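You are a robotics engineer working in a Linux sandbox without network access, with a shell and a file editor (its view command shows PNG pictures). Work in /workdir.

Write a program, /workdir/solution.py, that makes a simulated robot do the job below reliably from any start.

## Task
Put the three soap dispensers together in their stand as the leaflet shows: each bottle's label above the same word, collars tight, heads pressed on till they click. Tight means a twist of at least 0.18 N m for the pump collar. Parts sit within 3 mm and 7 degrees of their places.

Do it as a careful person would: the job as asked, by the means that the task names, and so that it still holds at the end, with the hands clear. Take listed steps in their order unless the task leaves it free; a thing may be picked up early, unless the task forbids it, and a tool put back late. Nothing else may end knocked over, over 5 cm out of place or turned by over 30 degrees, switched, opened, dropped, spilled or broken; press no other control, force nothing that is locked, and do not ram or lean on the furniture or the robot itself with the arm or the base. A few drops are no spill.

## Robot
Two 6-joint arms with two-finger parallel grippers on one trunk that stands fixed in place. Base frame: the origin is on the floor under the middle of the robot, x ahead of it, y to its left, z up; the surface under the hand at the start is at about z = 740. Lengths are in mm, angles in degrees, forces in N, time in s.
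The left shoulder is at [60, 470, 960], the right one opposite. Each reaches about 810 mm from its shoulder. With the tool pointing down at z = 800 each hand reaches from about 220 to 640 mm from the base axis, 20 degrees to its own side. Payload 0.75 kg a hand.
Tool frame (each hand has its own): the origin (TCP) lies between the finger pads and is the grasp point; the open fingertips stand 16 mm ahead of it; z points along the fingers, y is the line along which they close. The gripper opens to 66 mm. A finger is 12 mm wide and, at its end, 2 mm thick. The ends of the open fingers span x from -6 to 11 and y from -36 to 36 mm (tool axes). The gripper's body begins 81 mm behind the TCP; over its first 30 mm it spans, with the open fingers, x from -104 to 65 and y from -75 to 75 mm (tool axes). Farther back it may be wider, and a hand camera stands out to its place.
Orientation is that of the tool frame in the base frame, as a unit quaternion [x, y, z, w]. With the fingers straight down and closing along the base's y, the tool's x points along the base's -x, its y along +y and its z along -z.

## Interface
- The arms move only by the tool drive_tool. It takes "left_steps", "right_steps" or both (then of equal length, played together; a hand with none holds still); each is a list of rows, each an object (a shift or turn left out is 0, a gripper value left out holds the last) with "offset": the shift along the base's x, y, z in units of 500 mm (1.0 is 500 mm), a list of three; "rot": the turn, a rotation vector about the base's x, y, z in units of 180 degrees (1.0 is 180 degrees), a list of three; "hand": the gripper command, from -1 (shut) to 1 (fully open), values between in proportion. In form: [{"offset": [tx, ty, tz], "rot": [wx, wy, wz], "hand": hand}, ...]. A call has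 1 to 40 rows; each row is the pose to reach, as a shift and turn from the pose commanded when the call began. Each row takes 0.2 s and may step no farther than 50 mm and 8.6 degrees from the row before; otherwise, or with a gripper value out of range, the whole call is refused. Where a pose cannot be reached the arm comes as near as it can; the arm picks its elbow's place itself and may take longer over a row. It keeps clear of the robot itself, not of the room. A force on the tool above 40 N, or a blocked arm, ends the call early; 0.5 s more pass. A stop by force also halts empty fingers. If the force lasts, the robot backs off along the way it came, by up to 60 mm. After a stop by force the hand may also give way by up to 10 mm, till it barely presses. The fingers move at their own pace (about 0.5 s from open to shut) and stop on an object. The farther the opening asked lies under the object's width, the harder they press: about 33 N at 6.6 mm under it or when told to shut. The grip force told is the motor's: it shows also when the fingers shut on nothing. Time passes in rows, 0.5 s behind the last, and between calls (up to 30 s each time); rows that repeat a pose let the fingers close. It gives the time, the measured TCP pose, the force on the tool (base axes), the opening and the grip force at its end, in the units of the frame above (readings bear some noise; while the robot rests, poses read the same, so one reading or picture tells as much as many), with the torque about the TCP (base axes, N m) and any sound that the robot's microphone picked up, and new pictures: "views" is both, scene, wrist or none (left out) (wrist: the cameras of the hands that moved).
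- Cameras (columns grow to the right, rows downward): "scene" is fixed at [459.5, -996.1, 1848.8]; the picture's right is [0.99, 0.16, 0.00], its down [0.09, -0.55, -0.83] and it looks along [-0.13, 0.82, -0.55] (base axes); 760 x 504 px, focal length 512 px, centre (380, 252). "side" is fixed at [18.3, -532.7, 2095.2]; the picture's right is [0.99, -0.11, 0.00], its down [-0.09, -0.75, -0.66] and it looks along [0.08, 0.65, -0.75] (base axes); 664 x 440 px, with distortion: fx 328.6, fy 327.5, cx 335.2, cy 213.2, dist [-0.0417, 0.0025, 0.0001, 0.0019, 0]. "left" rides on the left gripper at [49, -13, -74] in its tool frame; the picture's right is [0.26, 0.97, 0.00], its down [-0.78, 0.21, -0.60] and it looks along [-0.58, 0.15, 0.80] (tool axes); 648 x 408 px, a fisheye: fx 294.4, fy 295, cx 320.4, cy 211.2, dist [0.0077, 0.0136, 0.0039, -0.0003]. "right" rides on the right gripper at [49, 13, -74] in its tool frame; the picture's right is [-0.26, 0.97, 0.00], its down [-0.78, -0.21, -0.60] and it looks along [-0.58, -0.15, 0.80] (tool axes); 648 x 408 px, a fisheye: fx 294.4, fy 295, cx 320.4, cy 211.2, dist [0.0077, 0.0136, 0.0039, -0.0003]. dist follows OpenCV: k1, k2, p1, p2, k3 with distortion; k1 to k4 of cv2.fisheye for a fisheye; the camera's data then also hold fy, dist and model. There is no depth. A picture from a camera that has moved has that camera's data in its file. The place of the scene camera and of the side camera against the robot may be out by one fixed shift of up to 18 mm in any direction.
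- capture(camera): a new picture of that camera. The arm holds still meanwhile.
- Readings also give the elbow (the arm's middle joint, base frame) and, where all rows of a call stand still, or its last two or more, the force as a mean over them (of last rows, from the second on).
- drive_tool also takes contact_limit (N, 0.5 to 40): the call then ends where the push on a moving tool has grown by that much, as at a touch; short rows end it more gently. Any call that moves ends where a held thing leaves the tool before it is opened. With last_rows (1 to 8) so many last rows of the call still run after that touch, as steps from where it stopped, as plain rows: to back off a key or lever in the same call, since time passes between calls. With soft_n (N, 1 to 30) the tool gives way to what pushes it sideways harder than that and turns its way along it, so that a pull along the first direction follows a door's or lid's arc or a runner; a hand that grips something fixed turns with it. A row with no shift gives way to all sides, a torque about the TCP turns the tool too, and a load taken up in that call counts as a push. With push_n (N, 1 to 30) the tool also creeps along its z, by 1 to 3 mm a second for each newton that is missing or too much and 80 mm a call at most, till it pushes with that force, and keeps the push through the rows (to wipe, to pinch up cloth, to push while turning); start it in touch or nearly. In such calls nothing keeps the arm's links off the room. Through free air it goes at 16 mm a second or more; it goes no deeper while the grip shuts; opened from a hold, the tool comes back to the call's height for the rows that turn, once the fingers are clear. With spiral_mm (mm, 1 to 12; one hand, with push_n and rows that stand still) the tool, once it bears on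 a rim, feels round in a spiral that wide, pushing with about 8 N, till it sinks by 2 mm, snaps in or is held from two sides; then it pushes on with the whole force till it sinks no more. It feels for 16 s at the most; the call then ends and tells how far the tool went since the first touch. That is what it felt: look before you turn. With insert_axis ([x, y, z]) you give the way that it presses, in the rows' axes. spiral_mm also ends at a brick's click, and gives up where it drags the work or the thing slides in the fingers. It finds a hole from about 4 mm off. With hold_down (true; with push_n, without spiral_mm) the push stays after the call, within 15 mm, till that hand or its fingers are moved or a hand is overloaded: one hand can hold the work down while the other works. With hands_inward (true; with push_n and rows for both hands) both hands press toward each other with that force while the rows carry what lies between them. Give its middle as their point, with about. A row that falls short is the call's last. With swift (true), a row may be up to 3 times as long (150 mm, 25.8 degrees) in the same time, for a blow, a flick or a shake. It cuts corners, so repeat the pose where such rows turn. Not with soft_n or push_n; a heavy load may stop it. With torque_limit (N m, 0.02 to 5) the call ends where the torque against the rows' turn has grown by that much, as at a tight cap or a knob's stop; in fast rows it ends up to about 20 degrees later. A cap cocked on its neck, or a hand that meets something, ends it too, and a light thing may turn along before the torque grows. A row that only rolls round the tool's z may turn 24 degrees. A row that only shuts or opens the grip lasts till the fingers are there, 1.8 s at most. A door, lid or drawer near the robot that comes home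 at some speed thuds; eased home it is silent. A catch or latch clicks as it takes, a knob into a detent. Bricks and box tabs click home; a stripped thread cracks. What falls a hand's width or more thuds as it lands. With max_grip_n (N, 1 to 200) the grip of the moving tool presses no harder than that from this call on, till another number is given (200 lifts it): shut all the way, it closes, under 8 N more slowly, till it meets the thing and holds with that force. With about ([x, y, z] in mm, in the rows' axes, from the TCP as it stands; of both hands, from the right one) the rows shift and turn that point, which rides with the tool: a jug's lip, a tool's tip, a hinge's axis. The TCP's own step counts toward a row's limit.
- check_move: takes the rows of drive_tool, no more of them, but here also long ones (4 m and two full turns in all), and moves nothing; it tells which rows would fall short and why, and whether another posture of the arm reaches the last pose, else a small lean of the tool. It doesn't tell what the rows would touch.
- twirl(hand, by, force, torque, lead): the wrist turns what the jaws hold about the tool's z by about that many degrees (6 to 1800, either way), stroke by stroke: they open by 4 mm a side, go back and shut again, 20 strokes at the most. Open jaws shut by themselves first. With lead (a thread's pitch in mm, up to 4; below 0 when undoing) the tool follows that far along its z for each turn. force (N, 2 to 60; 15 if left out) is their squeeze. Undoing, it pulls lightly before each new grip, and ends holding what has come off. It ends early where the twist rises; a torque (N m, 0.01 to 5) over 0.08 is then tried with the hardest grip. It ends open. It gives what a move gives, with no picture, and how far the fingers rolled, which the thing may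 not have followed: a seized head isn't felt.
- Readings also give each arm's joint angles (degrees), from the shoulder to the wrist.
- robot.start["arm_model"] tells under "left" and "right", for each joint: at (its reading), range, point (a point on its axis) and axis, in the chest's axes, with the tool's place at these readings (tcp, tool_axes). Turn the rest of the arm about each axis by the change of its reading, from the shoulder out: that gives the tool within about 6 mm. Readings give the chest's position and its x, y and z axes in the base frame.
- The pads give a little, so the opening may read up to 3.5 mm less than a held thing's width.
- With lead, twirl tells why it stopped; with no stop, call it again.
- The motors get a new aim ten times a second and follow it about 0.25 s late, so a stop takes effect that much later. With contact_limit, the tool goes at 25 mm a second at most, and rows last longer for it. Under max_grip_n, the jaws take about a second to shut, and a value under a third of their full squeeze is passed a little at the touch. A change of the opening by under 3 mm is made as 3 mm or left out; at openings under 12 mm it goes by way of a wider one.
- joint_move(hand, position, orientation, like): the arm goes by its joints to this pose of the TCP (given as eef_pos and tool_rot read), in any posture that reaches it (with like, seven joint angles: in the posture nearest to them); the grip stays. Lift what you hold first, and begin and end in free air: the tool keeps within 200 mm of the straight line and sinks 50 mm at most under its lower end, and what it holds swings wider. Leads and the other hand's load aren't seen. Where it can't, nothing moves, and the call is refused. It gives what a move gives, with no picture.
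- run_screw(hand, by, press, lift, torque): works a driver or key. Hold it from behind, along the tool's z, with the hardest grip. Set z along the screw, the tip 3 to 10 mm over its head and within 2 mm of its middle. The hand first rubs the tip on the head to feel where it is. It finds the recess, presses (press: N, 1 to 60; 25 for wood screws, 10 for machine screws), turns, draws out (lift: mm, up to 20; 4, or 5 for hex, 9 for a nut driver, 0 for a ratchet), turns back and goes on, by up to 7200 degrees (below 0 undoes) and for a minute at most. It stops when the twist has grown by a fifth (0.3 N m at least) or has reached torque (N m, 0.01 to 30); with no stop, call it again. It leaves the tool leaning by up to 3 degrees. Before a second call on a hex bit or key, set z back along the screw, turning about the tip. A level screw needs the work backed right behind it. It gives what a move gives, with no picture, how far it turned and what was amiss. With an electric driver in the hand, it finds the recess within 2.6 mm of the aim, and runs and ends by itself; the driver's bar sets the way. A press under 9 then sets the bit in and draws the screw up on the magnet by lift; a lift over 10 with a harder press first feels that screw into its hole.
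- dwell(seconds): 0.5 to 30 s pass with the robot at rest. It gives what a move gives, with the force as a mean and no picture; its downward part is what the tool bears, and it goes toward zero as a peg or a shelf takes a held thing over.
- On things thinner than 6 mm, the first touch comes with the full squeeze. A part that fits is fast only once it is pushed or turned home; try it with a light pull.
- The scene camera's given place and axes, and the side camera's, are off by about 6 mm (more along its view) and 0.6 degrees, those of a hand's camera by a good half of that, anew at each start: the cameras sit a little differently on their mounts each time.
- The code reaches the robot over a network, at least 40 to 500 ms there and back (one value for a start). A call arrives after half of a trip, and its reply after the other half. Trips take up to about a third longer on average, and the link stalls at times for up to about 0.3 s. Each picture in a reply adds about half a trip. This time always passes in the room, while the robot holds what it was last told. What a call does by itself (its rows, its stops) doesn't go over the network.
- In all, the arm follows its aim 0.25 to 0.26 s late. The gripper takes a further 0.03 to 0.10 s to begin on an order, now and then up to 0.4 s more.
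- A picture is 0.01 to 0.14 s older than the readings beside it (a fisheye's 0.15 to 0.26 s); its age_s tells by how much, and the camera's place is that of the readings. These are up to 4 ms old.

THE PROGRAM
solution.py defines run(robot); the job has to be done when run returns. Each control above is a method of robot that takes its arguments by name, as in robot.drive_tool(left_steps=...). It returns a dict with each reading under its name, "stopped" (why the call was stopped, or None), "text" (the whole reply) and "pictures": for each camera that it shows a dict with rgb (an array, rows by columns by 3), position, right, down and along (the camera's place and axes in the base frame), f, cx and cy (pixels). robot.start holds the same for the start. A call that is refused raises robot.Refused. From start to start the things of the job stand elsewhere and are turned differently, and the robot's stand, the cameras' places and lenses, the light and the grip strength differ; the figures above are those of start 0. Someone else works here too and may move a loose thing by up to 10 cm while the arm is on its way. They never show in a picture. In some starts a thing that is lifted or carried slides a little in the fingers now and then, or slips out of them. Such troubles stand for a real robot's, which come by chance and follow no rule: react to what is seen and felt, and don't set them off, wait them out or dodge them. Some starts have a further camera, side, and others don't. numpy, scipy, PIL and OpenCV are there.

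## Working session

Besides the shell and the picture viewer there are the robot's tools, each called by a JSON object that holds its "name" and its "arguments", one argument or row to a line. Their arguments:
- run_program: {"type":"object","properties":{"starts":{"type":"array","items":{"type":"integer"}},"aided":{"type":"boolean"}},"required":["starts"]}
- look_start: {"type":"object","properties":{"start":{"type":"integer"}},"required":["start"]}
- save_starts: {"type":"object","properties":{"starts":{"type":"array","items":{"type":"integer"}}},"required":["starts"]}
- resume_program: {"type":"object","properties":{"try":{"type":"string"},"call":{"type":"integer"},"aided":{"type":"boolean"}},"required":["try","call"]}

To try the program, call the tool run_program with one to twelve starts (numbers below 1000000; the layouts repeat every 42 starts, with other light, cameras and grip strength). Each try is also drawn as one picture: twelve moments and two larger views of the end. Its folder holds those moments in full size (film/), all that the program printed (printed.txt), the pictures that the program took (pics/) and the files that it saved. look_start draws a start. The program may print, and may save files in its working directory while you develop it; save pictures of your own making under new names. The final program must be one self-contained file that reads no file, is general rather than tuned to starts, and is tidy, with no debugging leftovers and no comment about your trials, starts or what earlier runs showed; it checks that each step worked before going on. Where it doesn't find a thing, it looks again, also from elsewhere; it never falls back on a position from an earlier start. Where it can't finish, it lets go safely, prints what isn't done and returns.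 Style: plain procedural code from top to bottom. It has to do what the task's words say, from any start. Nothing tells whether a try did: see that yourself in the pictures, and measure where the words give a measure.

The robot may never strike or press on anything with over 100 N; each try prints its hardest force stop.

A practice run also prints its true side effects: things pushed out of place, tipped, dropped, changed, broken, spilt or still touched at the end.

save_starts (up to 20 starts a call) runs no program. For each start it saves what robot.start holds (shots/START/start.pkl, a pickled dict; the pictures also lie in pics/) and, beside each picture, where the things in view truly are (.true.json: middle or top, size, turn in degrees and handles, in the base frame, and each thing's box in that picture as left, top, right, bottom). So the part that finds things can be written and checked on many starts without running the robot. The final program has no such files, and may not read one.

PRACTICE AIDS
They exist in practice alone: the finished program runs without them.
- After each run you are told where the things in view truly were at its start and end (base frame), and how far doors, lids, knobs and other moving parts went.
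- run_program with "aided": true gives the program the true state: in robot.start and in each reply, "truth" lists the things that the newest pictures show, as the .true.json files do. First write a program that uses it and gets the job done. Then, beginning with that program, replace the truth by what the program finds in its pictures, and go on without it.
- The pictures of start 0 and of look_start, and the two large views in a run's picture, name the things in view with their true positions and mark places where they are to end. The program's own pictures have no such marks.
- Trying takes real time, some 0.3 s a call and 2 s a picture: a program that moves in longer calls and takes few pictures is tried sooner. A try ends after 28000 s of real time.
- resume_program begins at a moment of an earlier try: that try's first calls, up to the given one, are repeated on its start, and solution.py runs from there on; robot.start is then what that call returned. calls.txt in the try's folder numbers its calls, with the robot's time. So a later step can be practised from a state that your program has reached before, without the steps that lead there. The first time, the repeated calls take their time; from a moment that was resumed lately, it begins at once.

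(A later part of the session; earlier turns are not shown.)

{"name": "run_program", "arguments": {
  "starts": [192,234,276,318,88,96,123,165],
  "aided": true
}}

```text
start 192: the program ran to its end; ended at 295 s after 129 calls; force stops 0; side effects: none; picture: runs/013_start192/film.png
truly, at the start (base frame, mm): dispenser stand middle [476.0, 330.0, 769.0], turned -84.0 degrees; blue dispenser bottle middle [612.0, 441.0, 805.0], turned -28.0 degrees; neck seal middle [502.0, 568.0, 756.0], turned -58.0 degrees; soap pump middle [543.0, 27.0, 816.0], turned -90.0 degrees; pump spring middle [652.0, 266.0, 748.0], turned 20.0 degrees; green dispenser bottle middle [583.0, 660.0, 805.0], turned 22.0 degrees; neck seal middle [387.0, 412.0, 756.0], turned 21.0 degrees; soap pump middle [543.0, -28.0, 816.0], turned -90.0 degrees; pump spring middle [464.0, 15.0, 760.0], turned -34.0 degrees; orange dispenser bottle middle [318.0, 533.0, 805.0], turned 129.0 degrees; neck seal middle [295.0, 469.0, 756.0], turned 120.0 degrees; soap pump middle [543.0, -83.0, 816.0], turned -90.0 degrees; pump spring middle [617.0, 132.0, 760.0], turned 172.0 degrees; pump collar middle [306.0, 259.0, 761.0], turned 100.0 degrees; pump head middle [376.0, 101.0, 762.0], turned 133.0 degrees; pump collar middle [322.0, 167.0, 761.0], turned 79.0 degrees
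truly, at the end (base frame, mm): dispenser stand middle [476.0, 330.0, 769.0], turned -84.0 degrees; blue dispenser bottle middle [486.0, 240.0, 817.0], turned -84.0 degrees; soap pump middle [485.0, 240.0, 854.0], turned 45.0 degrees; pump spring middle [652.0, 266.0, 748.0], turned 20.0 degrees; green dispenser bottle middle [583.0, 660.0, 805.0], turned 22.0 degrees; soap pump middle [543.0, -28.0, 816.0], turned -90.0 degrees; pump spring middle [486.0, 241.0, 888.0], turned -19.0 degrees; orange dispenser bottle middle [318.0, 533.0, 805.0], turned 129.0 degrees; neck seal middle [295.0, 469.0, 756.0], turned 120.0 degrees; soap pump middle [543.0, -83.0, 816.0], turned -90.0 degrees; pump spring middle [617.0, 132.0, 760.0], turned 172.0 degrees; pump collar middle [486.0, 240.0, 871.0], turned 100.0 degrees; pump head middle [474.0, 239.0, 908.0], turned -84.0 degrees; pump collar middle [322.0, 167.0, 761.0], turned 79.0 degrees; pump head middle [656.0, -112.0, 750.0], turned 10.0 degrees; pump collar middle [345.0, 608.0, 761.0], turned 87.0 degrees

start 234: the program ran to its end; ended at 333 s after 115 calls; force stops 0; side effects: none; picture: runs/013_start234/film.png
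truly, at the start (base frame, mm): dispenser stand middle [476.0, 330.0, 769.0], turned -84.0 degrees; blue dispenser bottle middle [612.0, 441.0, 805.0], turned -28.0 degrees; soap pump middle [543.0, 27.0, 816.0], turned -90.0 degrees; pump spring middle [652.0, 266.0, 748.0], turned 20.0 degrees; green dispenser bottle middle [583.0, 660.0, 805.0], turned 22.0 degrees; neck seal middle [387.0, 412.0, 756.0], turned 21.0 degrees; soap pump middle [543.0, -28.0, 816.0], turned -90.0 degrees; pump spring middle [464.0, 15.0, 760.0], turned -34.0 degrees; orange dispenser bottle middle [318.0, 533.0, 805.0], turned 129.0 degrees; neck seal middle [295.0, 469.0, 756.0], turned 120.0 degrees; soap pump middle [543.0, -83.0, 816.0], turned -90.0 degrees; pump spring middle [617.0, 132.0, 760.0], turned 172.0 degrees; pump collar middle [306.0, 259.0, 761.0], turned 100.0 degrees; pump head middle [376.0, 101.0, 762.0], turned 133.0 degrees; pump collar middle [322.0, 167.0, 761.0], turned 79.0 degrees; pump head middle [656.0, -112.0, 750.0], turned 10.0 degrees
truly, at the end (base frame, mm): dispenser stand middle [476.0, 330.0, 769.0], turned -84.0 degrees; blue dispenser bottle middle [612.0, 441.0, 805.0], turned -28.0 degrees; pump spring middle [652.0, 266.0, 748.0], turned 20.0 degrees; green dispenser bottle middle [583.0, 660.0, 805.0], turned 22.0 degrees; neck seal middle [486.0, 240.0, 869.0], turned 6.0 degrees; soap pump middle [543.0, -28.0, 816.0], turned -90.0 degrees; orange dispenser bottle middle [487.0, 240.0, 817.0], turned -84.0 degrees; neck seal middle [295.0, 469.0, 756.0], turned 120.0 degrees; soap pump middle [543.0, -83.0, 816.0], turned -90.0 degrees; pump spring middle [617.0, 132.0, 760.0], turned 172.0 degrees; pump collar middle [487.0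, 240.0, 871.0], turned 111.0 degrees; pump head middle [474.0, 240.0, 907.0], turned -84.0 degrees; pump collar middle [322.0, 167.0, 761.0], turned 79.0 degrees; pump head middle [656.0, -112.0, 750.0], turned 10.0 degrees; pump collar middle [345.0, 608.0, 761.0], turned 87.0 degrees; pump head middle [455.0, 115.0, 762.0], turned -94.0 degrees

start 276: the program ran to its end; ended at 178 s after 52 calls; force stops 0; side effects: none; picture: runs/013_start276/film.png
truly, at the start (base frame, mm): dispenser stand middle [476.0, 330.0, 769.0], turned -84.0 degrees; blue dispenser bottle middle [612.0, 440.0, 805.0], turned -28.0 degrees; neck seal middle [502.0, 568.0, 756.0], turned -58.0 degrees; soap pump middle [543.0, 27.0, 816.0], turned -90.0 degrees; pump spring middle [652.0, 265.0, 748.0], turned 20.0 degrees; green dispenser bottle middle [584.0, 659.0, 805.0], turned 22.0 degrees; neck seal middle [387.0, 412.0, 756.0], turned 21.0 degrees; soap pump middle [543.0, -28.0, 816.0], turned -90.0 degrees; pump spring middle [464.0, 15.0, 760.0], turned -34.0 degrees; orange dispenser bottle middle [318.0, 532.0, 805.0], turned 128.0 degrees; neck seal middle [295.0, 468.0, 756.0], turned 120.0 degrees; soap pump middle [543.0, -83.0, 816.0], turned -90.0 degrees; pump spring middle [617.0, 131.0, 760.0], turned 172.0 degrees; pump collar middle [306.0, 258.0, 761.0], turned 100.0 degrees; pump head middle [376.0, 101.0, 762.0], turned 133.0 degrees; pump collar middle [322.0, 166.0, 761.0], turned 79.0 degrees
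truly, at the end (base frame, mm): dispenser stand middle [476.0, 330.0, 769.0], turned -84.0 degrees; blue dispenser bottle middle [612.0, 440.0, 805.0], turned -28.0 degrees; neck seal middle [502.0, 568.0, 756.0], turned -58.0 degrees; soap pump middle [484.0, 241.0, 854.0], turned -158.0 degrees; pump spring middle [652.0, 265.0, 748.0], turned 20.0 degrees; green dispenser bottle middle [584.0, 659.0, 805.0], turned 22.0 degrees; neck seal middle [485.0, 241.0, 869.0], turned 6.0 degrees; soap pump middle [543.0, -28.0, 816.0], turned -90.0 degrees; pump spring middle [464.0, 15.0, 760.0], turned -34.0 degrees; orange dispenser bottle middle [486.0, 241.0, 817.0], turned -84.0 degrees; neck seal middle [295.0, 468.0, 756.0], turned 120.0 degrees; soap pump middle [543.0, -83.0, 816.0], turned -90.0 degrees; pump spring middle [617.0, 131.0, 760.0], turned 172.0 degrees; pump collar middle [372.0, 212.0, 761.0], turned 102.0 degrees; pump head middle [376.0, 101.0, 762.0], turned 133.0 degrees; pump collar middle [322.0, 166.0, 761.0], turned 79.0 degrees
lost collar

start 318: the program ran to its end; ended at 329 s after 131 calls; force stops 0; side effects: none; picture: runs/013_start318/film.png
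truly, at the start (base frame, mm): dispenser stand middle [476.0, 330.0, 769.0], turned -84.0 degrees; blue dispenser bottle middle [612.0, 440.0, 805.0], turned -28.0 degrees; neck seal middle [502.0, 568.0, 756.0], turned -58.0 degrees; soap pump middle [543.0, 27.0, 816.0], turned -90.0 degrees; pump spring middle [652.0, 265.0, 748.0], turned 20.0 degrees; green dispenser bottle middle [584.0, 659.0, 805.0], turned 22.0 degrees; neck seal middle [387.0, 412.0, 756.0], turned 21.0 degrees; soap pump middle [543.0, -28.0, 816.0], turned -90.0 degrees; pump spring middle [464.0, 15.0, 760.0], turned -34.0 degrees; orange dispenser bottle middle [318.0, 532.0, 805.0], turned 128.0 degrees; neck seal middle [295.0, 468.0, 756.0], turned 120.0 degrees; soap pump middle [543.0, -83.0, 816.0], turned -90.0 degrees; pump spring middle [617.0, 131.0, 760.0], turned 172.0 degrees; pump collar middle [306.0, 258.0, 761.0], turned 100.0 degrees; pump head middle [376.0, 101.0, 762.0], turned 133.0 degrees; pump collar middle [322.0, 166.0, 761.0], turned 79.0 degrees
truly, at the end (base frame, mm): dispenser stand middle [476.0, 330.0, 769.0], turned -84.0 degrees; blue dispenser bottle middle [612.0, 440.0, 805.0], turned -28.0 degrees; neck seal middle [502.0, 568.0, 756.0], turned -58.0 degrees; soap pump middle [486.0, 241.0, 854.0], turned -161.0 degrees; pump spring middle [652.0, 265.0, 748.0], turned 20.0 degrees; green dispenser bottle middle [584.0, 659.0, 805.0], turned 22.0 degrees; soap pump middle [543.0, -28.0, 816.0], turned -90.0 degrees; pump spring middle [485.0, 241.0, 888.0], turned 3.0 degrees; orange dispenser bottle middle [486.0, 240.0, 817.0], turned -84.0 degrees; neck seal middle [295.0, 468.0, 756.0], turned 120.0 degrees; soap pump middle [543.0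, -83.0, 816.0], turned -90.0 degrees; pump spring middle [617.0, 131.0, 760.0], turned 172.0 degrees; pump collar middle [486.0, 240.0, 871.0], turned 113.0 degrees; pump head middle [376.0, 101.0, 762.0], turned 133.0 degrees; pump collar middle [322.0, 166.0, 761.0], turned 79.0 degrees; pump head middle [655.0, -112.0, 750.0], turned 10.0 degrees

start 88: the program ran to its end; ended at 282 s after 116 calls; force stops 0; side effects: none; picture: runs/013_start88/film.png
truly, at the start (base frame, mm): dispenser stand middle [506.0, 247.0, 769.0], turned 86.0 degrees; blue dispenser bottle middle [381.0, 565.0, 805.0], turned -168.0 degrees; neck seal middle [639.0, 390.0, 751.0], turned -43.0 degrees; soap pump middle [552.0, -24.0, 816.0], turned -91.0 degrees; pump spring middle [527.0, 74.0, 760.0], turned -11.0 degrees; green dispenser bottle middle [508.0, 526.0, 805.0], turned 162.0 degrees; neck seal middle [324.0, 393.0, 756.0], turned 160.0 degrees; soap pump middle [551.0, -79.0, 816.0], turned -91.0 degrees; pump spring middle [460.0, -17.0, 760.0], turned -46.0 degrees; orange dispenser bottle middle [324.0, 330.0, 805.0], turned -13.0 degrees; neck seal middle [396.0, 397.0, 756.0], turned 174.0 degrees; soap pump middle [550.0, -134.0, 816.0], turned -91.0 degrees; pump spring middle [411.0, 239.0, 760.0], turned 10.0 degrees; pump collar middle [626.0, 216.0, 761.0], turned 39.0 degrees; pump head middle [325.0, 241.0, 762.0], turned -178.0 degrees; pump collar middle [468.0, 629.0, 761.0], turned 11.0 degrees
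truly, at the end (base frame, mm): dispenser stand middle [506.0, 247.0, 769.0], turned 86.0 degrees; blue dispenser bottle middle [381.0, 565.0, 805.0], turned -168.0 degrees; neck seal middle [639.0, 390.0, 750.0], turned -40.0 degrees; soap pump middle [513.0, 337.0, 854.0], turned -144.0 degrees; pump spring middle [527.0, 74.0, 760.0], turned -11.0 degrees; green dispenser bottle middle [513.0, 337.0, 817.0], turned 86.0 degrees; neck seal middle [324.0, 393.0, 756.0], turned 160.0 degrees; soap pump middle [550.0, -79.0, 816.0], turned -91.0 degrees; pump spring middle [460.0, -17.0, 760.0], turned -46.0 degrees; orange dispenser bottle middle [324.0, 330.0, 805.0], turned -13.0 degrees; soap pump middle [550.0, -134.0, 816.0], turned -91.0 degrees; pump spring middle [512.0, 337.0, 888.0], turned 14.0 degrees; pump collar middle [626.0, 216.0, 761.0], turned 39.0 degrees; pump head middle [524.0, 336.0, 907.0], turned 85.0 degrees; pump collar middle [513.0, 337.0, 871.0], turned -41.0 degrees; pump head middle [370.0, 65.0, 762.0], turned -115.0 degrees

start 96: the program ran to its end; ended at 274 s after 113 calls; force stops 1, the hardest at 40 N; side effects: none; picture: runs/013_start96/film.png
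truly, at the start (base frame, mm): dispenser stand middle [519.0, 221.0, 769.0], turned -92.0 degrees; blue dispenser bottle middle [361.0, 483.0, 805.0], turned -82.0 degrees; neck seal middle [301.0, 369.0, 756.0], turned -27.0 degrees; soap pump middle [549.0, -15.0, 816.0], turned -92.0 degrees; pump spring middle [413.0, 182.0, 760.0], turned 176.0 degrees; green dispenser bottle middle [415.0, 621.0, 805.0], turned -132.0 degrees; neck seal middle [417.0, 257.0, 756.0], turned 153.0 degrees; soap pump middle [547.0, -70.0, 816.0], turned -92.0 degrees; pump spring middle [313.0, 215.0, 760.0], turned 160.0 degrees; orange dispenser bottle middle [521.0, 466.0, 805.0], turned -177.0 degrees; neck seal middle [589.0, 242.0, 756.0], turned -121.0 degrees; soap pump middle [545.0, -125.0, 816.0], turned -92.0 degrees; pump spring middle [339.0, 31.0, 760.0], turned 86.0 degrees; pump collar middle [628.0, 494.0, 761.0], turned 133.0 degrees; pump head middle [394.0, 38.0, 762.0], turned 81.0 degrees; pump collar middle [543.0, 541.0, 761.0], turned -125.0 degrees
truly, at the end (base frame, mm): dispenser stand middle [519.0, 221.0, 769.0], turned -92.0 degrees; blue dispenser bottle middle [517.0, 317.0, 823.0], turned -93.0 degrees; neck seal middle [301.0, 368.0, 756.0], turned -27.0 degrees; soap pump middle [511.0, 322.0, 859.0], turned 135.0 degrees; pump spring middle [412.0, 182.0, 760.0], turned 176.0 degrees; green dispenser bottle middle [415.0, 621.0, 805.0], turned -132.0 degrees; neck seal middle [509.0, 324.0, 874.0], turned 117.0 degrees; soap pump middle [547.0, -70.0, 816.0], turned -92.0 degrees; pump spring middle [313.0, 215.0, 760.0], turned 160.0 degrees; orange dispenser bottle middle [522.0, 465.0, 805.0], turned -176.0 degrees; neck seal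 middle [589.0, 242.0, 756.0], turned -121.0 degrees; soap pump middle [545.0, -125.0, 816.0], turned -92.0 degrees; pump spring middle [339.0, 31.0, 760.0], turned 86.0 degrees; pump collar middle [628.0, 494.0, 761.0], turned 133.0 degrees; pump head middle [394.0, 38.0, 762.0], turned 81.0 degrees; pump collar middle [510.0, 324.0, 877.0], turned 103.0 degrees
tilted

start 123: the program ran to its end; ended at 305 s after 129 calls; force stops 0; side effects: none; picture: runs/013_start123/film.png
truly, at the start (base frame, mm): dispenser stand middle [523.0, 208.0, 769.0], turned -89.0 degrees; blue dispenser bottle middle [613.0, 511.0, 805.0], turned -14.0 degrees; neck seal middle [613.0, 314.0, 756.0], turned 51.0 degrees; soap pump middle [566.0, -26.0, 816.0], turned -89.0 degrees; pump spring middle [442.0, 144.0, 760.0], turned 46.0 degrees; green dispenser bottle middle [595.0, 598.0, 805.0], turned 30.0 degrees; neck seal middle [352.0, 191.0, 756.0], turned -75.0 degrees; soap pump middle [567.0, -81.0, 816.0], turned -89.0 degrees; pump spring middle [349.0, -111.0, 760.0], turned 17.0 degrees; orange dispenser bottle middle [308.0, 333.0, 805.0], turned -4.0 degrees; neck seal middle [549.0, 481.0, 756.0], turned -104.0 degrees; soap pump middle [568.0, -136.0, 816.0], turned -89.0 degrees; pump spring middle [338.0, 48.0, 760.0], turned -24.0 degrees; pump collar middle [362.0, 523.0, 761.0], turned -32.0 degrees; pump head middle [412.0, 243.0, 762.0], turned -94.0 degrees; pump collar middle [386.0, 385.0, 761.0], turned 28.0 degrees
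truly, at the end (base frame, mm): dispenser stand middle [523.0, 208.0, 769.0], turned -89.0 degrees; blue dispenser bottle middle [613.0, 511.0, 805.0], turned -14.0 degrees; neck seal middle [613.0, 314.0, 756.0], turned 51.0 degrees; pump spring middle [442.0, 144.0, 760.0], turned 46.0 degrees; green dispenser bottle middle [595.0, 598.0, 805.0], turned 30.0 degrees; soap pump middle [567.0, -81.0, 816.0], turned -89.0 degrees; pump spring middle [349.0, -111.0, 760.0], turned 17.0 degrees; orange dispenser bottle middle [521.0, 298.0, 817.0], turned -88.0 degrees; neck seal middle [549.0, 481.0, 756.0], turned -104.0 degrees; soap pump middle [568.0, -136.0, 816.0], turned -89.0 degrees; pump collar middle [361.0, 523.0, 761.0], turned -32.0 degrees; pump head middle [509.0, 298.0, 908.0], turned -89.0 degrees; pump collar middle [521.0, 298.0, 871.0], turned 21.0 degrees; pump head middle [575.0, -235.0, 762.0], turned -30.0 degrees; pump collar middle [296.0, 435.0, 761.0], turned 92.0 degrees; pump head middle [432.0, -182.0, 762.0], turned -146.0 degrees

start 165: the program ran to its end; ended at 299 s after 126 calls; force stops 0; side effects: none; picture: runs/013_start165/film.png
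truly, at the start (base frame, mm): dispenser stand middle [523.0, 208.0, 769.0], turned -89.0 degrees; blue dispenser bottle middle [613.0, 511.0, 805.0], turned -14.0 degrees; neck seal middle [613.0, 314.0, 756.0], turned 51.0 degrees; soap pump middle [566.0, -26.0, 816.0], turned -89.0 degrees; pump spring middle [442.0, 144.0, 760.0], turned 46.0 degrees; green dispenser bottle middle [595.0, 598.0, 805.0], turned 30.0 degrees; neck seal middle [352.0, 191.0, 756.0], turned -75.0 degrees; soap pump middle [567.0, -81.0, 816.0], turned -89.0 degrees; pump spring middle [349.0, -111.0, 760.0], turned 17.0 degrees; orange dispenser bottle middle [308.0, 333.0, 805.0], turned -4.0 degrees; soap pump middle [568.0, -136.0, 816.0], turned -89.0 degrees; pump spring middle [338.0, 48.0, 760.0], turned -24.0 degrees; pump collar middle [362.0, 523.0, 761.0], turned -32.0 degrees; pump head middle [412.0, 243.0, 762.0], turned -94.0 degrees; pump collar middle [386.0, 385.0, 761.0], turned 28.0 degrees; pump head middle [575.0, -235.0, 762.0], turned -30.0 degrees
truly, at the end (base frame, mm): dispenser stand middle [523.0, 208.0, 769.0], turned -89.0 degrees; blue dispenser bottle middle [613.0, 511.0, 805.0], turned -14.0 degrees; neck seal middle [613.0, 314.0, 756.0], turned 51.0 degrees; pump spring middle [442.0, 144.0, 760.0], turned 46.0 degrees; green dispenser bottle middle [595.0, 598.0, 805.0], turned 30.0 degrees; soap pump middle [567.0, -81.0, 816.0], turned -89.0 degrees; pump spring middle [349.0, -111.0, 760.0], turned 17.0 degrees; orange dispenser bottle middle [521.0, 298.0, 817.0], turned -89.0 degrees; neck seal middle [549.0, 481.0, 756.0], turned -104.0 degrees; soap pump middle [568.0, -136.0, 816.0], turned -89.0 degrees; pump collar middle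 [361.0, 523.0, 761.0], turned -32.0 degrees; pump head middle [509.0, 299.0, 907.0], turned -90.0 degrees; pump collar middle [521.0, 298.0, 871.0], turned 16.0 degrees; pump head middle [575.0, -235.0, 762.0], turned -30.0 degrees; pump collar middle [296.0, 435.0, 761.0], turned 92.0 degrees; pump head middle [432.0, -182.0, 762.0], turned -146.0 degrees
```

```bash
cd /workdir; for s in 192 234 88 96; do echo == $s; grep variant runs/013_start$s/dev.txt; sed -n '/RELEASED collar/,$p' runs/013_start$s/dev.txt | grep -vE "look|settle|across|grip [0-9.]+ [0-9.]+ \[\]" | sed 's/the commanded pose is now the measured one//' | cut -c1-210; done
```

```text
== 192
11 71s variant 1
62 178s RELEASED collar ([486.0, 241.0], 111.0, 0, [868.0, 886.0]) seen [ 1.06 -1.51  4.33] 0.2 0.65 []
63 185s  over [ 30.38  29.2   74.05  -5.19  79.07 160.45] (([486.0, 241.0], 111.0, 0, [868.0, 886.0]), ([486.0, 241.0], -84.0, 0))
68 192s  grip 32.6 [ 0.44 -0.8  -0.16]
69 196s  roll 321 [ 2.21 -2.67  3.09] [0.16, 0.14, 0.03] [13.1, -9.1, -1.8] [] (([488.0, 239.0], 153.0, 2, [868.0, 887.0]), ([487.0, 240.0], -85.0, 2))
73 203s  grip 33.2 [-1.09  1.65  1.32]
74 208s  roll 642 [-0.58  0.95  1.93] [0.14, 0.07, 0.02] [14.6, -9.2, -2.7] [] (([486.0, 243.0], -176.0, 1, [863.0, 882.0]), ([486.0, 241.0], -85.0, 1))
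80 216s  grip 32.5 27.8 [-3.22  0.67  1.74]
81 218s  roll 701 [-6.61  4.21  4.18] [-0.1, -0.27, 0.02] 0.9347647814654216 [] (([479.0, 246.0], 125.0, 5, [864.0, 886.0]), ([483.0, 243.0], -84.0, 5))
82 220s  tighten 704.2 slack 1.28 [-0.11, -0.09, 0.02] 32.1 [] (([479.0, 247.0], 122.0, 5, [864.0, 886.0]), ([483.0, 243.0], -85.0, 5))
83 221s  tighten 706.8 slack 0.88 [-0.09, -0.12, 0.07] 32.1 [] (([480.0, 247.0], 120.0, 5, [864.0, 886.0]), ([483.0, 243.0], -85.0, 5))
84 222s  tighten 710.0 slack 1.04 [0.28, 0.14, 0.03] 32.1 [] (([480.0, 247.0], 116.0, 5, [866.0, 888.0]), ([483.0, 244.0], -85.0, 5))
85 223s  tighten 712.5 slack 0.53 [-0.01, 0.09, 0.13] 32.1 [] (([480.0, 248.0], 114.0, 6, [866.0, 888.0]), ([483.0, 244.0], -85.0, 6))
86 224s  tighten 716.0 slack 1.08 [0.01, -0.33, 0.05] 32.1 [] (([480.0, 249.0], 111.0, 6, [867.0, 889.0]), ([483.0, 244.0], -85.0, 6))
87 225s  tighten 718.4 slack 0.48 [-0.17, -0.37, 0.11] 32.1 [] (([480.0, 249.0], 108.0, 6, [867.0, 889.0]), ([483.0, 244.0], -85.0, 6))
88 226s  tighten 721.2 slack 0.21 [-0.16, -0.28, 0.19] 32.1 [] (([481.0, 249.0], 106.0, 6, [868.0, 890.0]), ([483.0, 244.0], -85.0, 6))
89 227s  tighten 723.7 slack -0.27 [-0.07, -0.12, 0.23] 32.1 [] (([481.0, 249.0], 103.0, 6, [868.0, 890.0]), ([483.0, 244.0], -85.0, 6))
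90 228s  tighten 726.3 slack -0.63 [0.02, -0.16, 0.3] 32.1 [] (([481.0, 249.0], 101.0, 6, [868.0, 890.0]), ([483.0, 245.0], -85.0, 6))
91 229s  tighten 728.8 slack -1.16 [-0.01, -0.21, 0.37] 32.1 [] (([481.0, 249.0], 99.0, 6, [868.0, 890.0]), ([483.0, 245.0], -85.0, 6))
94 234s TWISTED (([487.0, 240.0], 100.0, 0, [862.0, 880.0]), ([487.0, 240.0], -84.0, 0)) [ 1.92 -1.4  -0.07] 0.639617191593339
100 248s in hand [-0.51 -0.35  0.79] [ 0.06  0.48 -1.4 ] 0.54 56 ([505.0, 221.0], -12.0, 0, [922.0, 938.0])
100 248s target collar [-0.08 -0.02 -1.03] 0.67 131
102 251s  stage 28 [ 0.13  0.48 -1.5 ] 0 [ 0.13  0.48 -1.5 ] [1.4, -1.0, 4.8] [ 0.12  0.67  0.34 -0.07 -0.04 -0.06] []
106 255s  stage 18 [-0.89 -0.07 -1.04] 3 [0.4  0.25 0.01] [-7.4, 5.2, -1.6] [ 0.12  0.43 -0.17 -0.12  0.14  0.1 ] []
107 257s  stage 3 [-0.65 -0.12 -0.89] 0 [-0.65 -0.12 -0.89] [1.6, -0.5, 6.1] [ 0.02  0.85  0.15  0.18  0.15 -0.06] []
109 260s RELEASED spring ([486.0, 240.0], -13.0, 0, [880.0, 896.0]) seen [ 1.18 -0.98  0.81] 1.0 0.52 []
117 279s in hand [-0.16 -0.04  1.11] [-0.13 -0.23 -0.32] 0.61 149 ([493.0, 250.0], -85.0, 1, [917.0, 939.0])
117 279s target collar [-0.24 -0.68  0.07] 0.70 125
123 286s  stage 13 [-1.34 -0.05 -1.97] 4 [-1.14  0.43 -0.06] [4.3, -2.2, -2.9] [ 0.12 -0.82  0.17 -0.12 -0.13  0.12] []
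124 287s  stage 5 [ 0.43 -0.08  3.34] 0 [ 0.43 -0.08  3.34] [1.2, -1.7, 12.3] [ 0.07  1.09  0.6   0.01 -0.33  0.09] []
125 288s  press 4 [-0.53 -0.19  6.37] [6.2, -3.5, 14.2] [] ([474.0, 239.0], -84.0, 2, [900.0, 923.0])
126 289s  press 8 [-1.47  0.3   3.05] [3.7, -1.8, 10.9] ['heard: snap'] ([473.0, 239.0], -84.0, 2, [896.0, 919.0])
128 293s RELEASED head ([474.0, 239.0], -84.0, 2, [896.0, 919.0]) seen [-0.93  0.46  2.3 ] 0.4 0.64 []
== 234
11 78s variant 2
64 211s RELEASED collar ([486.0, 241.0], 121.0, 0, [868.0, 886.0]) seen [ 1.62 -1.23  4.62] 0.2 0.63 []
65 218s  over [ 30.36  29.31  74.24  -4.94  78.98 160.38] (([486.0, 241.0], 121.0, 0, [868.0, 886.0]), ([486.0, 241.0], -84.0, 0))
70 227s  grip 32.7 [ 1.64 -0.68  3.1 ]
71 230s  roll 321 [ 2.46 -2.54  4.98] [0.25, 0.17, 0.01] [13.3, -8.8, -1.5] [] (([486.0, 239.0], 158.0, 1, [867.0, 885.0]), ([486.0, 240.0], -85.0, 1))
76 241s  grip 33.2 [-0.12 -0.09  1.58]
77 245s  roll 642 [-0.15  0.9   2.82] [0.06, -0.08, -0.01] [11.5, -6.8, -4.3] [] (([486.0, 242.0], -163.0, 1, [863.0, 881.0]), ([486.0, 241.0], -86.0, 1))
83 256s  grip 33.2 33.1 [-3.17  1.5   3.64]
84 259s  roll 701 [-5.86  5.05  5.39] [0.0, -0.38, -0.04] 0.9435590288418503 [] (([480.0, 246.0], 138.0, 5, [864.0, 885.0]), ([483.0, 243.0], -85.0, 5))
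85 264s  tighten 728.5 slack 0.00 [-0.08, -0.3, -0.04] 32.9 ['stopped in row 16 (left hand): the torque grew by the amount asked; '] (([482.0, 248.0], 112.0, 5, [868.0, 889.0]), ([484.0, 244.0], -85.0, 5))
86 266s  more 728.6 slack -1.86 [0.04, -0.15, 0.18] 32.9 [] (([482.0, 248.0], 112.0, 5, [868.0, 889.0]), ([484.0, 244.0], -85.0, 5))
87 267s  more 730.2 slack -2.27 [0.11, -0.01, 0.32] 32.9 [] (([482.0, 248.0], 110.0, 5, [868.0, 889.0]), ([484.0, 244.0], -85.0, 5))
90 273s TWISTED (([486.0, 241.0], 112.0, 0, [862.0, 880.0]), ([486.0, 241.0], -84.0, 0)) [ 2.44 -0.48  1.05] 0.6059697044666622
96 290s in hand [-1.76 -0.68  1.  ] [ 0.06  0.92 -0.38] 0.57 65 ([505.0, 223.0], -12.0, 0, [915.0, 931.0])
96 290s target collar [-0.36 -0.05 -0.83] 0.66 107
98 294s  stage 28 [ 0.1   0.87 -1.66] 0 [ 0.1   0.87 -1.66] [1.2, -1.0, 4.2] [ 0.12  0.67  0.29 -0.12 -0.04  0.12] []
99 295s  stage 18 [-0.01  0.7  -1.32] 0 [-0.01  0.7  -1.32] [1.1, 0.6, 5.1] [ 0.12  0.67  0.38 -0.12 -0.1  -0.11] []
100 297s  stage 3 [-0.68  0.37 -0.88] 0 [-0.68  0.37 -0.88] [1.3, -1.7, 5.6] [ 0.15  0.73  0.39 -0.02 -0.25 -0.07] []
102 301s RELEASED spring ([486.0, 242.0], -12.0, 0, [880.0, 896.0]) seen [0.51 0.71 0.39] 3.3 0.50 []
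106 317s in hand [0.04 0.05 1.12] [-0.07 -0.22 -0.33] 0.61 146 ([494.0, 249.0], -85.0, 2, [917.0, 938.0])
106 317s target collar [ 0.18 -0.2  -0.34] 0.69 117
108 321s  stage 13 [-0.42  0.16 -0.78] 0 [-0.42  0.16 -0.78] [14.0, -9.5, -0.6] [-0.04 -0.87  0.39 -0.05 -0.14  0.04] []
109 322s  stage 5 [ 0.7  -0.33  2.88] 0 [ 0.7  -0.33  2.88] [4.6, -1.4, 11.7] [ 0.14  1.24  0.25 -0.17  0.17 -0.03] []
110 323s  press 4 [ 0.6  -0.02  6.89] [6.5, -3.8, 12.8] [] ([475.0, 239.0], -84.0, 2, [900.0, 923.0])
111 325s  press 8 [0.48 0.1  6.54] [2.3, -1.9, 13.2] [] ([475.0, 240.0], -84.0, 2, [900.0, 923.0])
112 327s  press 12 [-0.46  0.26  2.37] [-1.5, 0.8, 10.1] ['heard: snap'] ([474.0, 240.0], -84.0, 2, [896.0, 918.0])
114 331s RELEASED head ([474.0, 240.0], -84.0, 1, [896.0, 918.0]) seen [-0.35 -0.33  2.83] 1.1 0.65 []
== 88
11 71s variant 2
66 180s RELEASED collar ([512.0, 337.0], -29.0, 0, [868.0, 886.0]) seen [1.67 0.03 3.68] 1.3 0.70 []
67 187s  over [ 19.14  28.41  75.84  -7.29  80.54 160.28] (([512.0, 337.0], -29.0, 0, [868.0, 886.0]), ([512.0, 337.0], 86.0, 0))
72 194s  grip 32.8 [ 2.8  -1.15  2.47]
73 198s  roll 321 [ 4.4  -0.8   5.65] [0.01, -0.02, 0.0] [9.6, -2.8, -3.9] [] (([512.0, 337.0], 14.0, 0, [868.0, 886.0]), ([513.0, 337.0], 84.0, 0))
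77 205s  grip 32.8 [-1.1   0.82 -1.38]
78 210s  roll 642 [-1.31  1.02  0.03] [0.06, 0.2, 0.12] [12.8, -3.9, -2.2] [] (([513.0, 338.0], 48.0, 1, [863.0, 881.0]), ([513.0, 338.0], 84.0, 1))
84 219s  grip 32.1 32.9 [ 1.37 -0.47  1.17]
85 221s  roll 700 [0.18 2.76 6.01] [0.05, -0.29, 0.01] 0.49505071858101957 [] (([512.0, 340.0], -9.0, 2, [866.0, 885.0]), ([512.0, 338.0], 85.0, 2))
86 227s  tighten 733.6 slack 0.00 [0.06, -0.26, 0.0] 32.1 ['stopped in row 19 (left hand): the torque grew by the amount asked; '] (([512.0, 343.0], -41.0, 3, [867.0, 887.0]), ([512.0, 340.0], 85.0, 3))
87 228s  more 733.9 slack -1.69 [0.13, -0.08, 0.26] 32.1 [] (([512.0, 343.0], -42.0, 3, [867.0, 887.0]), ([512.0, 340.0], 85.0, 3))
88 229s  more 735.0 slack -2.54 [0.18, 0.18, 0.43] 32.1 [] (([513.0, 343.0], -42.0, 3, [867.0, 887.0]), ([512.0, 340.0], 84.0, 3))
91 234s TWISTED (([513.0, 336.0], -41.0, 0, [862.0, 880.0]), ([513.0, 336.0], 86.0, 0)) [ 1.94 -0.95  0.12] 0.6440640550633596
95 246s in hand [0.94 0.11 0.72] [-0.1  -0.02  0.01] 0.64 62 ([535.0, 329.0], 14.0, 0, [915.0, 931.0])
95 246s target collar [-0.06  0.37 -0.1 ] 0.77 124
97 248s  stage 28 [-0.22  0.94 -0.87] 0 [-0.22  0.94 -0.87] [5.0, -2.0, 2.6] [ 0.02  0.44 -0.07 -0.12 -0.04  0.11] []
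99 250s  stage 18 [-1.58  0.84 -1.19] 1 [-0.58 -0.38 -1.74] [-9.2, 2.1, -0.5] [ 0.01  0.55 -0.38 -0.04 -0.14 -0.05] []
100 252s  stage 3 [-1.52 -0.04 -2.3 ] 0 [-1.52 -0.04 -2.3 ] [1.9, -1.8, 5.1] [-0.11  0.65  0.21 -0.   -0.14 -0.07] []
102 255s RELEASED spring ([512.0, 337.0], 14.0, 0, [880.0, 896.0]) seen [ 0.26  1.06 -0.67] 2.7 0.40 []
107 270s in hand [-0.44  0.11  0.12] [ 0.02  0.33 -0.27] 0.65 116 ([544.0, 315.0], 86.0, 3, [914.0, 938.0])
107 270s target collar [-0.02  0.01  0.01] 0.75 119
109 272s  stage 13 [-0.37  0.14 -0.05] 0 [-0.37  0.14 -0.05] [13.2, -3.8, 0.3] [ 0.08 -0.74  0.32 -0.07 -0.1   0.04] []
110 274s  stage 5 [0.29 0.34 3.43] 0 [0.29 0.34 3.43] [1.1, -0.6, 9.3] [ 0.05  1.19  0.45  0.01 -0.22  0.49] []
111 275s  press 4 [-0.11  0.35  7.33] [5.5, -1.6, 10.3] [] ([524.0, 336.0], 85.0, 1, [902.0, 923.0])
112 276s  press 8 [-0.3   0.36  6.52] [5.0, -2.1, 14.1] [] ([524.0, 336.0], 85.0, 1, [901.0, 923.0])
113 278s  press 12 [-0.82  0.62  2.  ] [-0.1, -0.2, 12.0] ['heard: snap'] ([524.0, 336.0], 85.0, 1, [896.0, 918.0])
115 281s RELEASED head ([524.0, 336.0], 85.0, 1, [896.0, 918.0]) seen [-0.45 -0.16  0.75] 0.7 0.67 []
== 96
11 70s variant 0
67 189s RELEASED collar ([523.0, 312.0], -83.0, 0, [868.0, 886.0]) seen [0.87 0.7  2.63] 0.8 0.70 []
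68 196s  over [ 19.12  31.03  69.95  -0.13  82.57 160.57] (([523.0, 312.0], -83.0, 0, [868.0, 886.0]), ([523.0, 312.0], -92.0, 0))
73 204s  grip 32.2 [3.84 0.26 2.26]
74 208s  roll 321 [ 5.68 -0.78  5.9 ] [0.08, 0.15, 0.06] [16.5, -6.2, -1.6] [] (([525.0, 310.0], -44.0, 2, [869.0, 888.0]), ([523.0, 311.0], -92.0, 2))
80 223s  grip 18.1 [ 0.5  -8.54 18.72]
81 228s  roll 642 [ -1.72 -18.14  16.56] [0.02, -0.03, 0.07] [-9.8, 3.3, 23.5] [] (([527.0, 310.0], 161.0, 2, [864.0, 883.0]), ([525.0, 310.0], -93.0, 2))
87 238s  grip 0.0 18.7 [  0.38 -10.3    3.9 ]
88 240s  roll 700 [ -2.32 -20.1    6.24] [0.0, -0.19, 0.0] 0.3794896345666139 [] (([500.0, 313.0], 103.0, 12, [863.0, 890.0]), ([512.0, 312.0], -92.0, 12))
89 241s  tighten 703.5 slack 0.48 [-0.11, -0.25, 0.02] 0.0 [] (([502.0, 314.0], 103.0, 12, [863.0, 890.0]), ([513.0, 313.0], -93.0, 12))
90 242s  tighten 706.5 slack 0.46 [-0.17, -0.22, 0.05] 0.0 [] (([503.0, 316.0], 103.0, 12, [863.0, 890.0]), ([514.0, 313.0], -93.0, 12))
91 244s  tighten 709.5 slack 0.41 [-0.02, 0.3, 0.05] 0.0 [] (([505.0, 317.0], 103.0, 11, [863.0, 890.0]), ([515.0, 314.0], -93.0, 11))
92 245s  tighten 712.4 slack 0.34 [-0.1, -0.2, 0.01] 0.0 [] (([506.0, 318.0], 99.0, 11, [863.0, 889.0]), ([516.0, 314.0], -93.0, 11))
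93 246s  tighten 715.6 slack 0.55 [-0.09, -0.11, 0.07] 0.0 [] (([507.0, 319.0], 99.0, 10, [863.0, 889.0]), ([516.0, 315.0], -93.0, 10))
94 248s  tighten 718.4 slack 0.39 [-0.14, -0.23, 0.05] 0.0 [] (([507.0, 319.0], 99.0, 10, [863.0, 889.0]), ([516.0, 315.0], -93.0, 10))
95 249s  tighten 721.4 slack 0.33 [-0.14, -0.22, 0.07] 0.0 [] (([507.0, 320.0], 99.0, 10, [863.0, 890.0]), ([516.0, 315.0], -93.0, 10))
96 250s  tighten 724.7 slack 0.66 [-0.15, -0.23, 0.06] 0.0 [] (([508.0, 321.0], 99.0, 10, [863.0, 890.0]), ([516.0, 315.0], -93.0, 10))
97 251s  tighten 727.7 slack 0.70 [-0.11, -0.21, 0.04] 0.0 [] (([508.0, 321.0], 99.0, 10, [863.0, 890.0]), ([516.0, 316.0], -93.0, 10))
98 253s  tighten 730.8 slack 0.71 [-0.15, -0.21, 0.05] 0.0 [] (([508.0, 322.0], 99.0, 11, [863.0, 890.0]), ([516.0, 316.0], -93.0, 11))
99 254s  tighten 733.5 slack 0.50 [-0.16, -0.21, 0.04] 0.0 [] (([508.0, 322.0], 99.0, 11, [863.0, 890.0]), ([517.0, 316.0], -93.0, 11))
100 255s  tighten 736.4 slack 0.35 [-0.13, -0.22, 0.05] 0.0 [] (([509.0, 323.0], 99.0, 11, [863.0, 890.0]), ([517.0, 316.0], -93.0, 11))
101 257s  tighten 740.0 slack 0.91 [0.03, -0.26, -0.02] 0.0 [] (([509.0, 323.0], 99.0, 11, [863.0, 890.0]), ([517.0, 317.0], -93.0, 11))
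102 258s  tighten 742.9 slack 0.88 [0.22, 0.21, -0.04] 0.0 [] (([510.0, 323.0], 99.0, 10, [863.0, 890.0]), ([517.0, 317.0], -93.0, 10))
103 259s  tighten 745.8 slack 0.73 [0.1, 0.21, 0.01] 0.0 [] (([510.0, 324.0], 99.0, 11, [863.0, 890.0]), ([517.0, 317.0], -93.0, 11))
104 261s  tighten 749.0 slack 0.92 [0.13, 0.23, -0.03] 0.0 [] (([511.0, 324.0], 99.0, 10, [864.0, 890.0]), ([518.0, 317.0], -93.0, 10))
105 262s  tighten 751.6 slack 0.56 [-0.16, -0.16, 0.05] 0.0 [] (([512.0, 324.0], 100.0, 10, [864.0, 889.0]), ([518.0, 317.0], -92.0, 10))
106 263s  tighten 754.7 slack 0.68 [0.09, 0.13, -0.01] 0.0 [] (([512.0, 324.0], 100.0, 10, [864.0, 889.0]), ([518.0, 317.0], -92.0, 10))
107 265s  tighten 758.0 slack 0.94 [0.07, -0.07, -0.02] 0.0 [] (([512.0, 324.0], 100.0, 10, [864.0, 889.0]), ([518.0, 317.0], -92.0, 10))
108 266s  tighten 761.1 slack 1.05 [0.11, 0.12, 0.02] 0.0 [] (([512.0, 324.0], 100.0, 10, [864.0, 889.0]), ([518.0, 317.0], -92.0, 10))
109 267s  tighten 763.7 slack 0.69 [-0.18, -0.25, 0.06] 0.0 [] (([513.0, 324.0], 100.0, 10, [864.0, 889.0]), ([518.0, 317.0], -92.0, 10))
110 268s  tighten 767.0 slack 0.93 [0.15, 0.26, 0.0] 0.0 [] (([513.0, 324.0], 100.0, 9, [864.0, 889.0]), ([519.0, 317.0], -92.0, 9))
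113 274s TWISTED (([509.0, 324.0], 103.0, 11, [864.0, 890.0]), ([517.0, 317.0], -93.0, 11)) [ 0.63  1.36 -1.87] 0.25624344789837444
```

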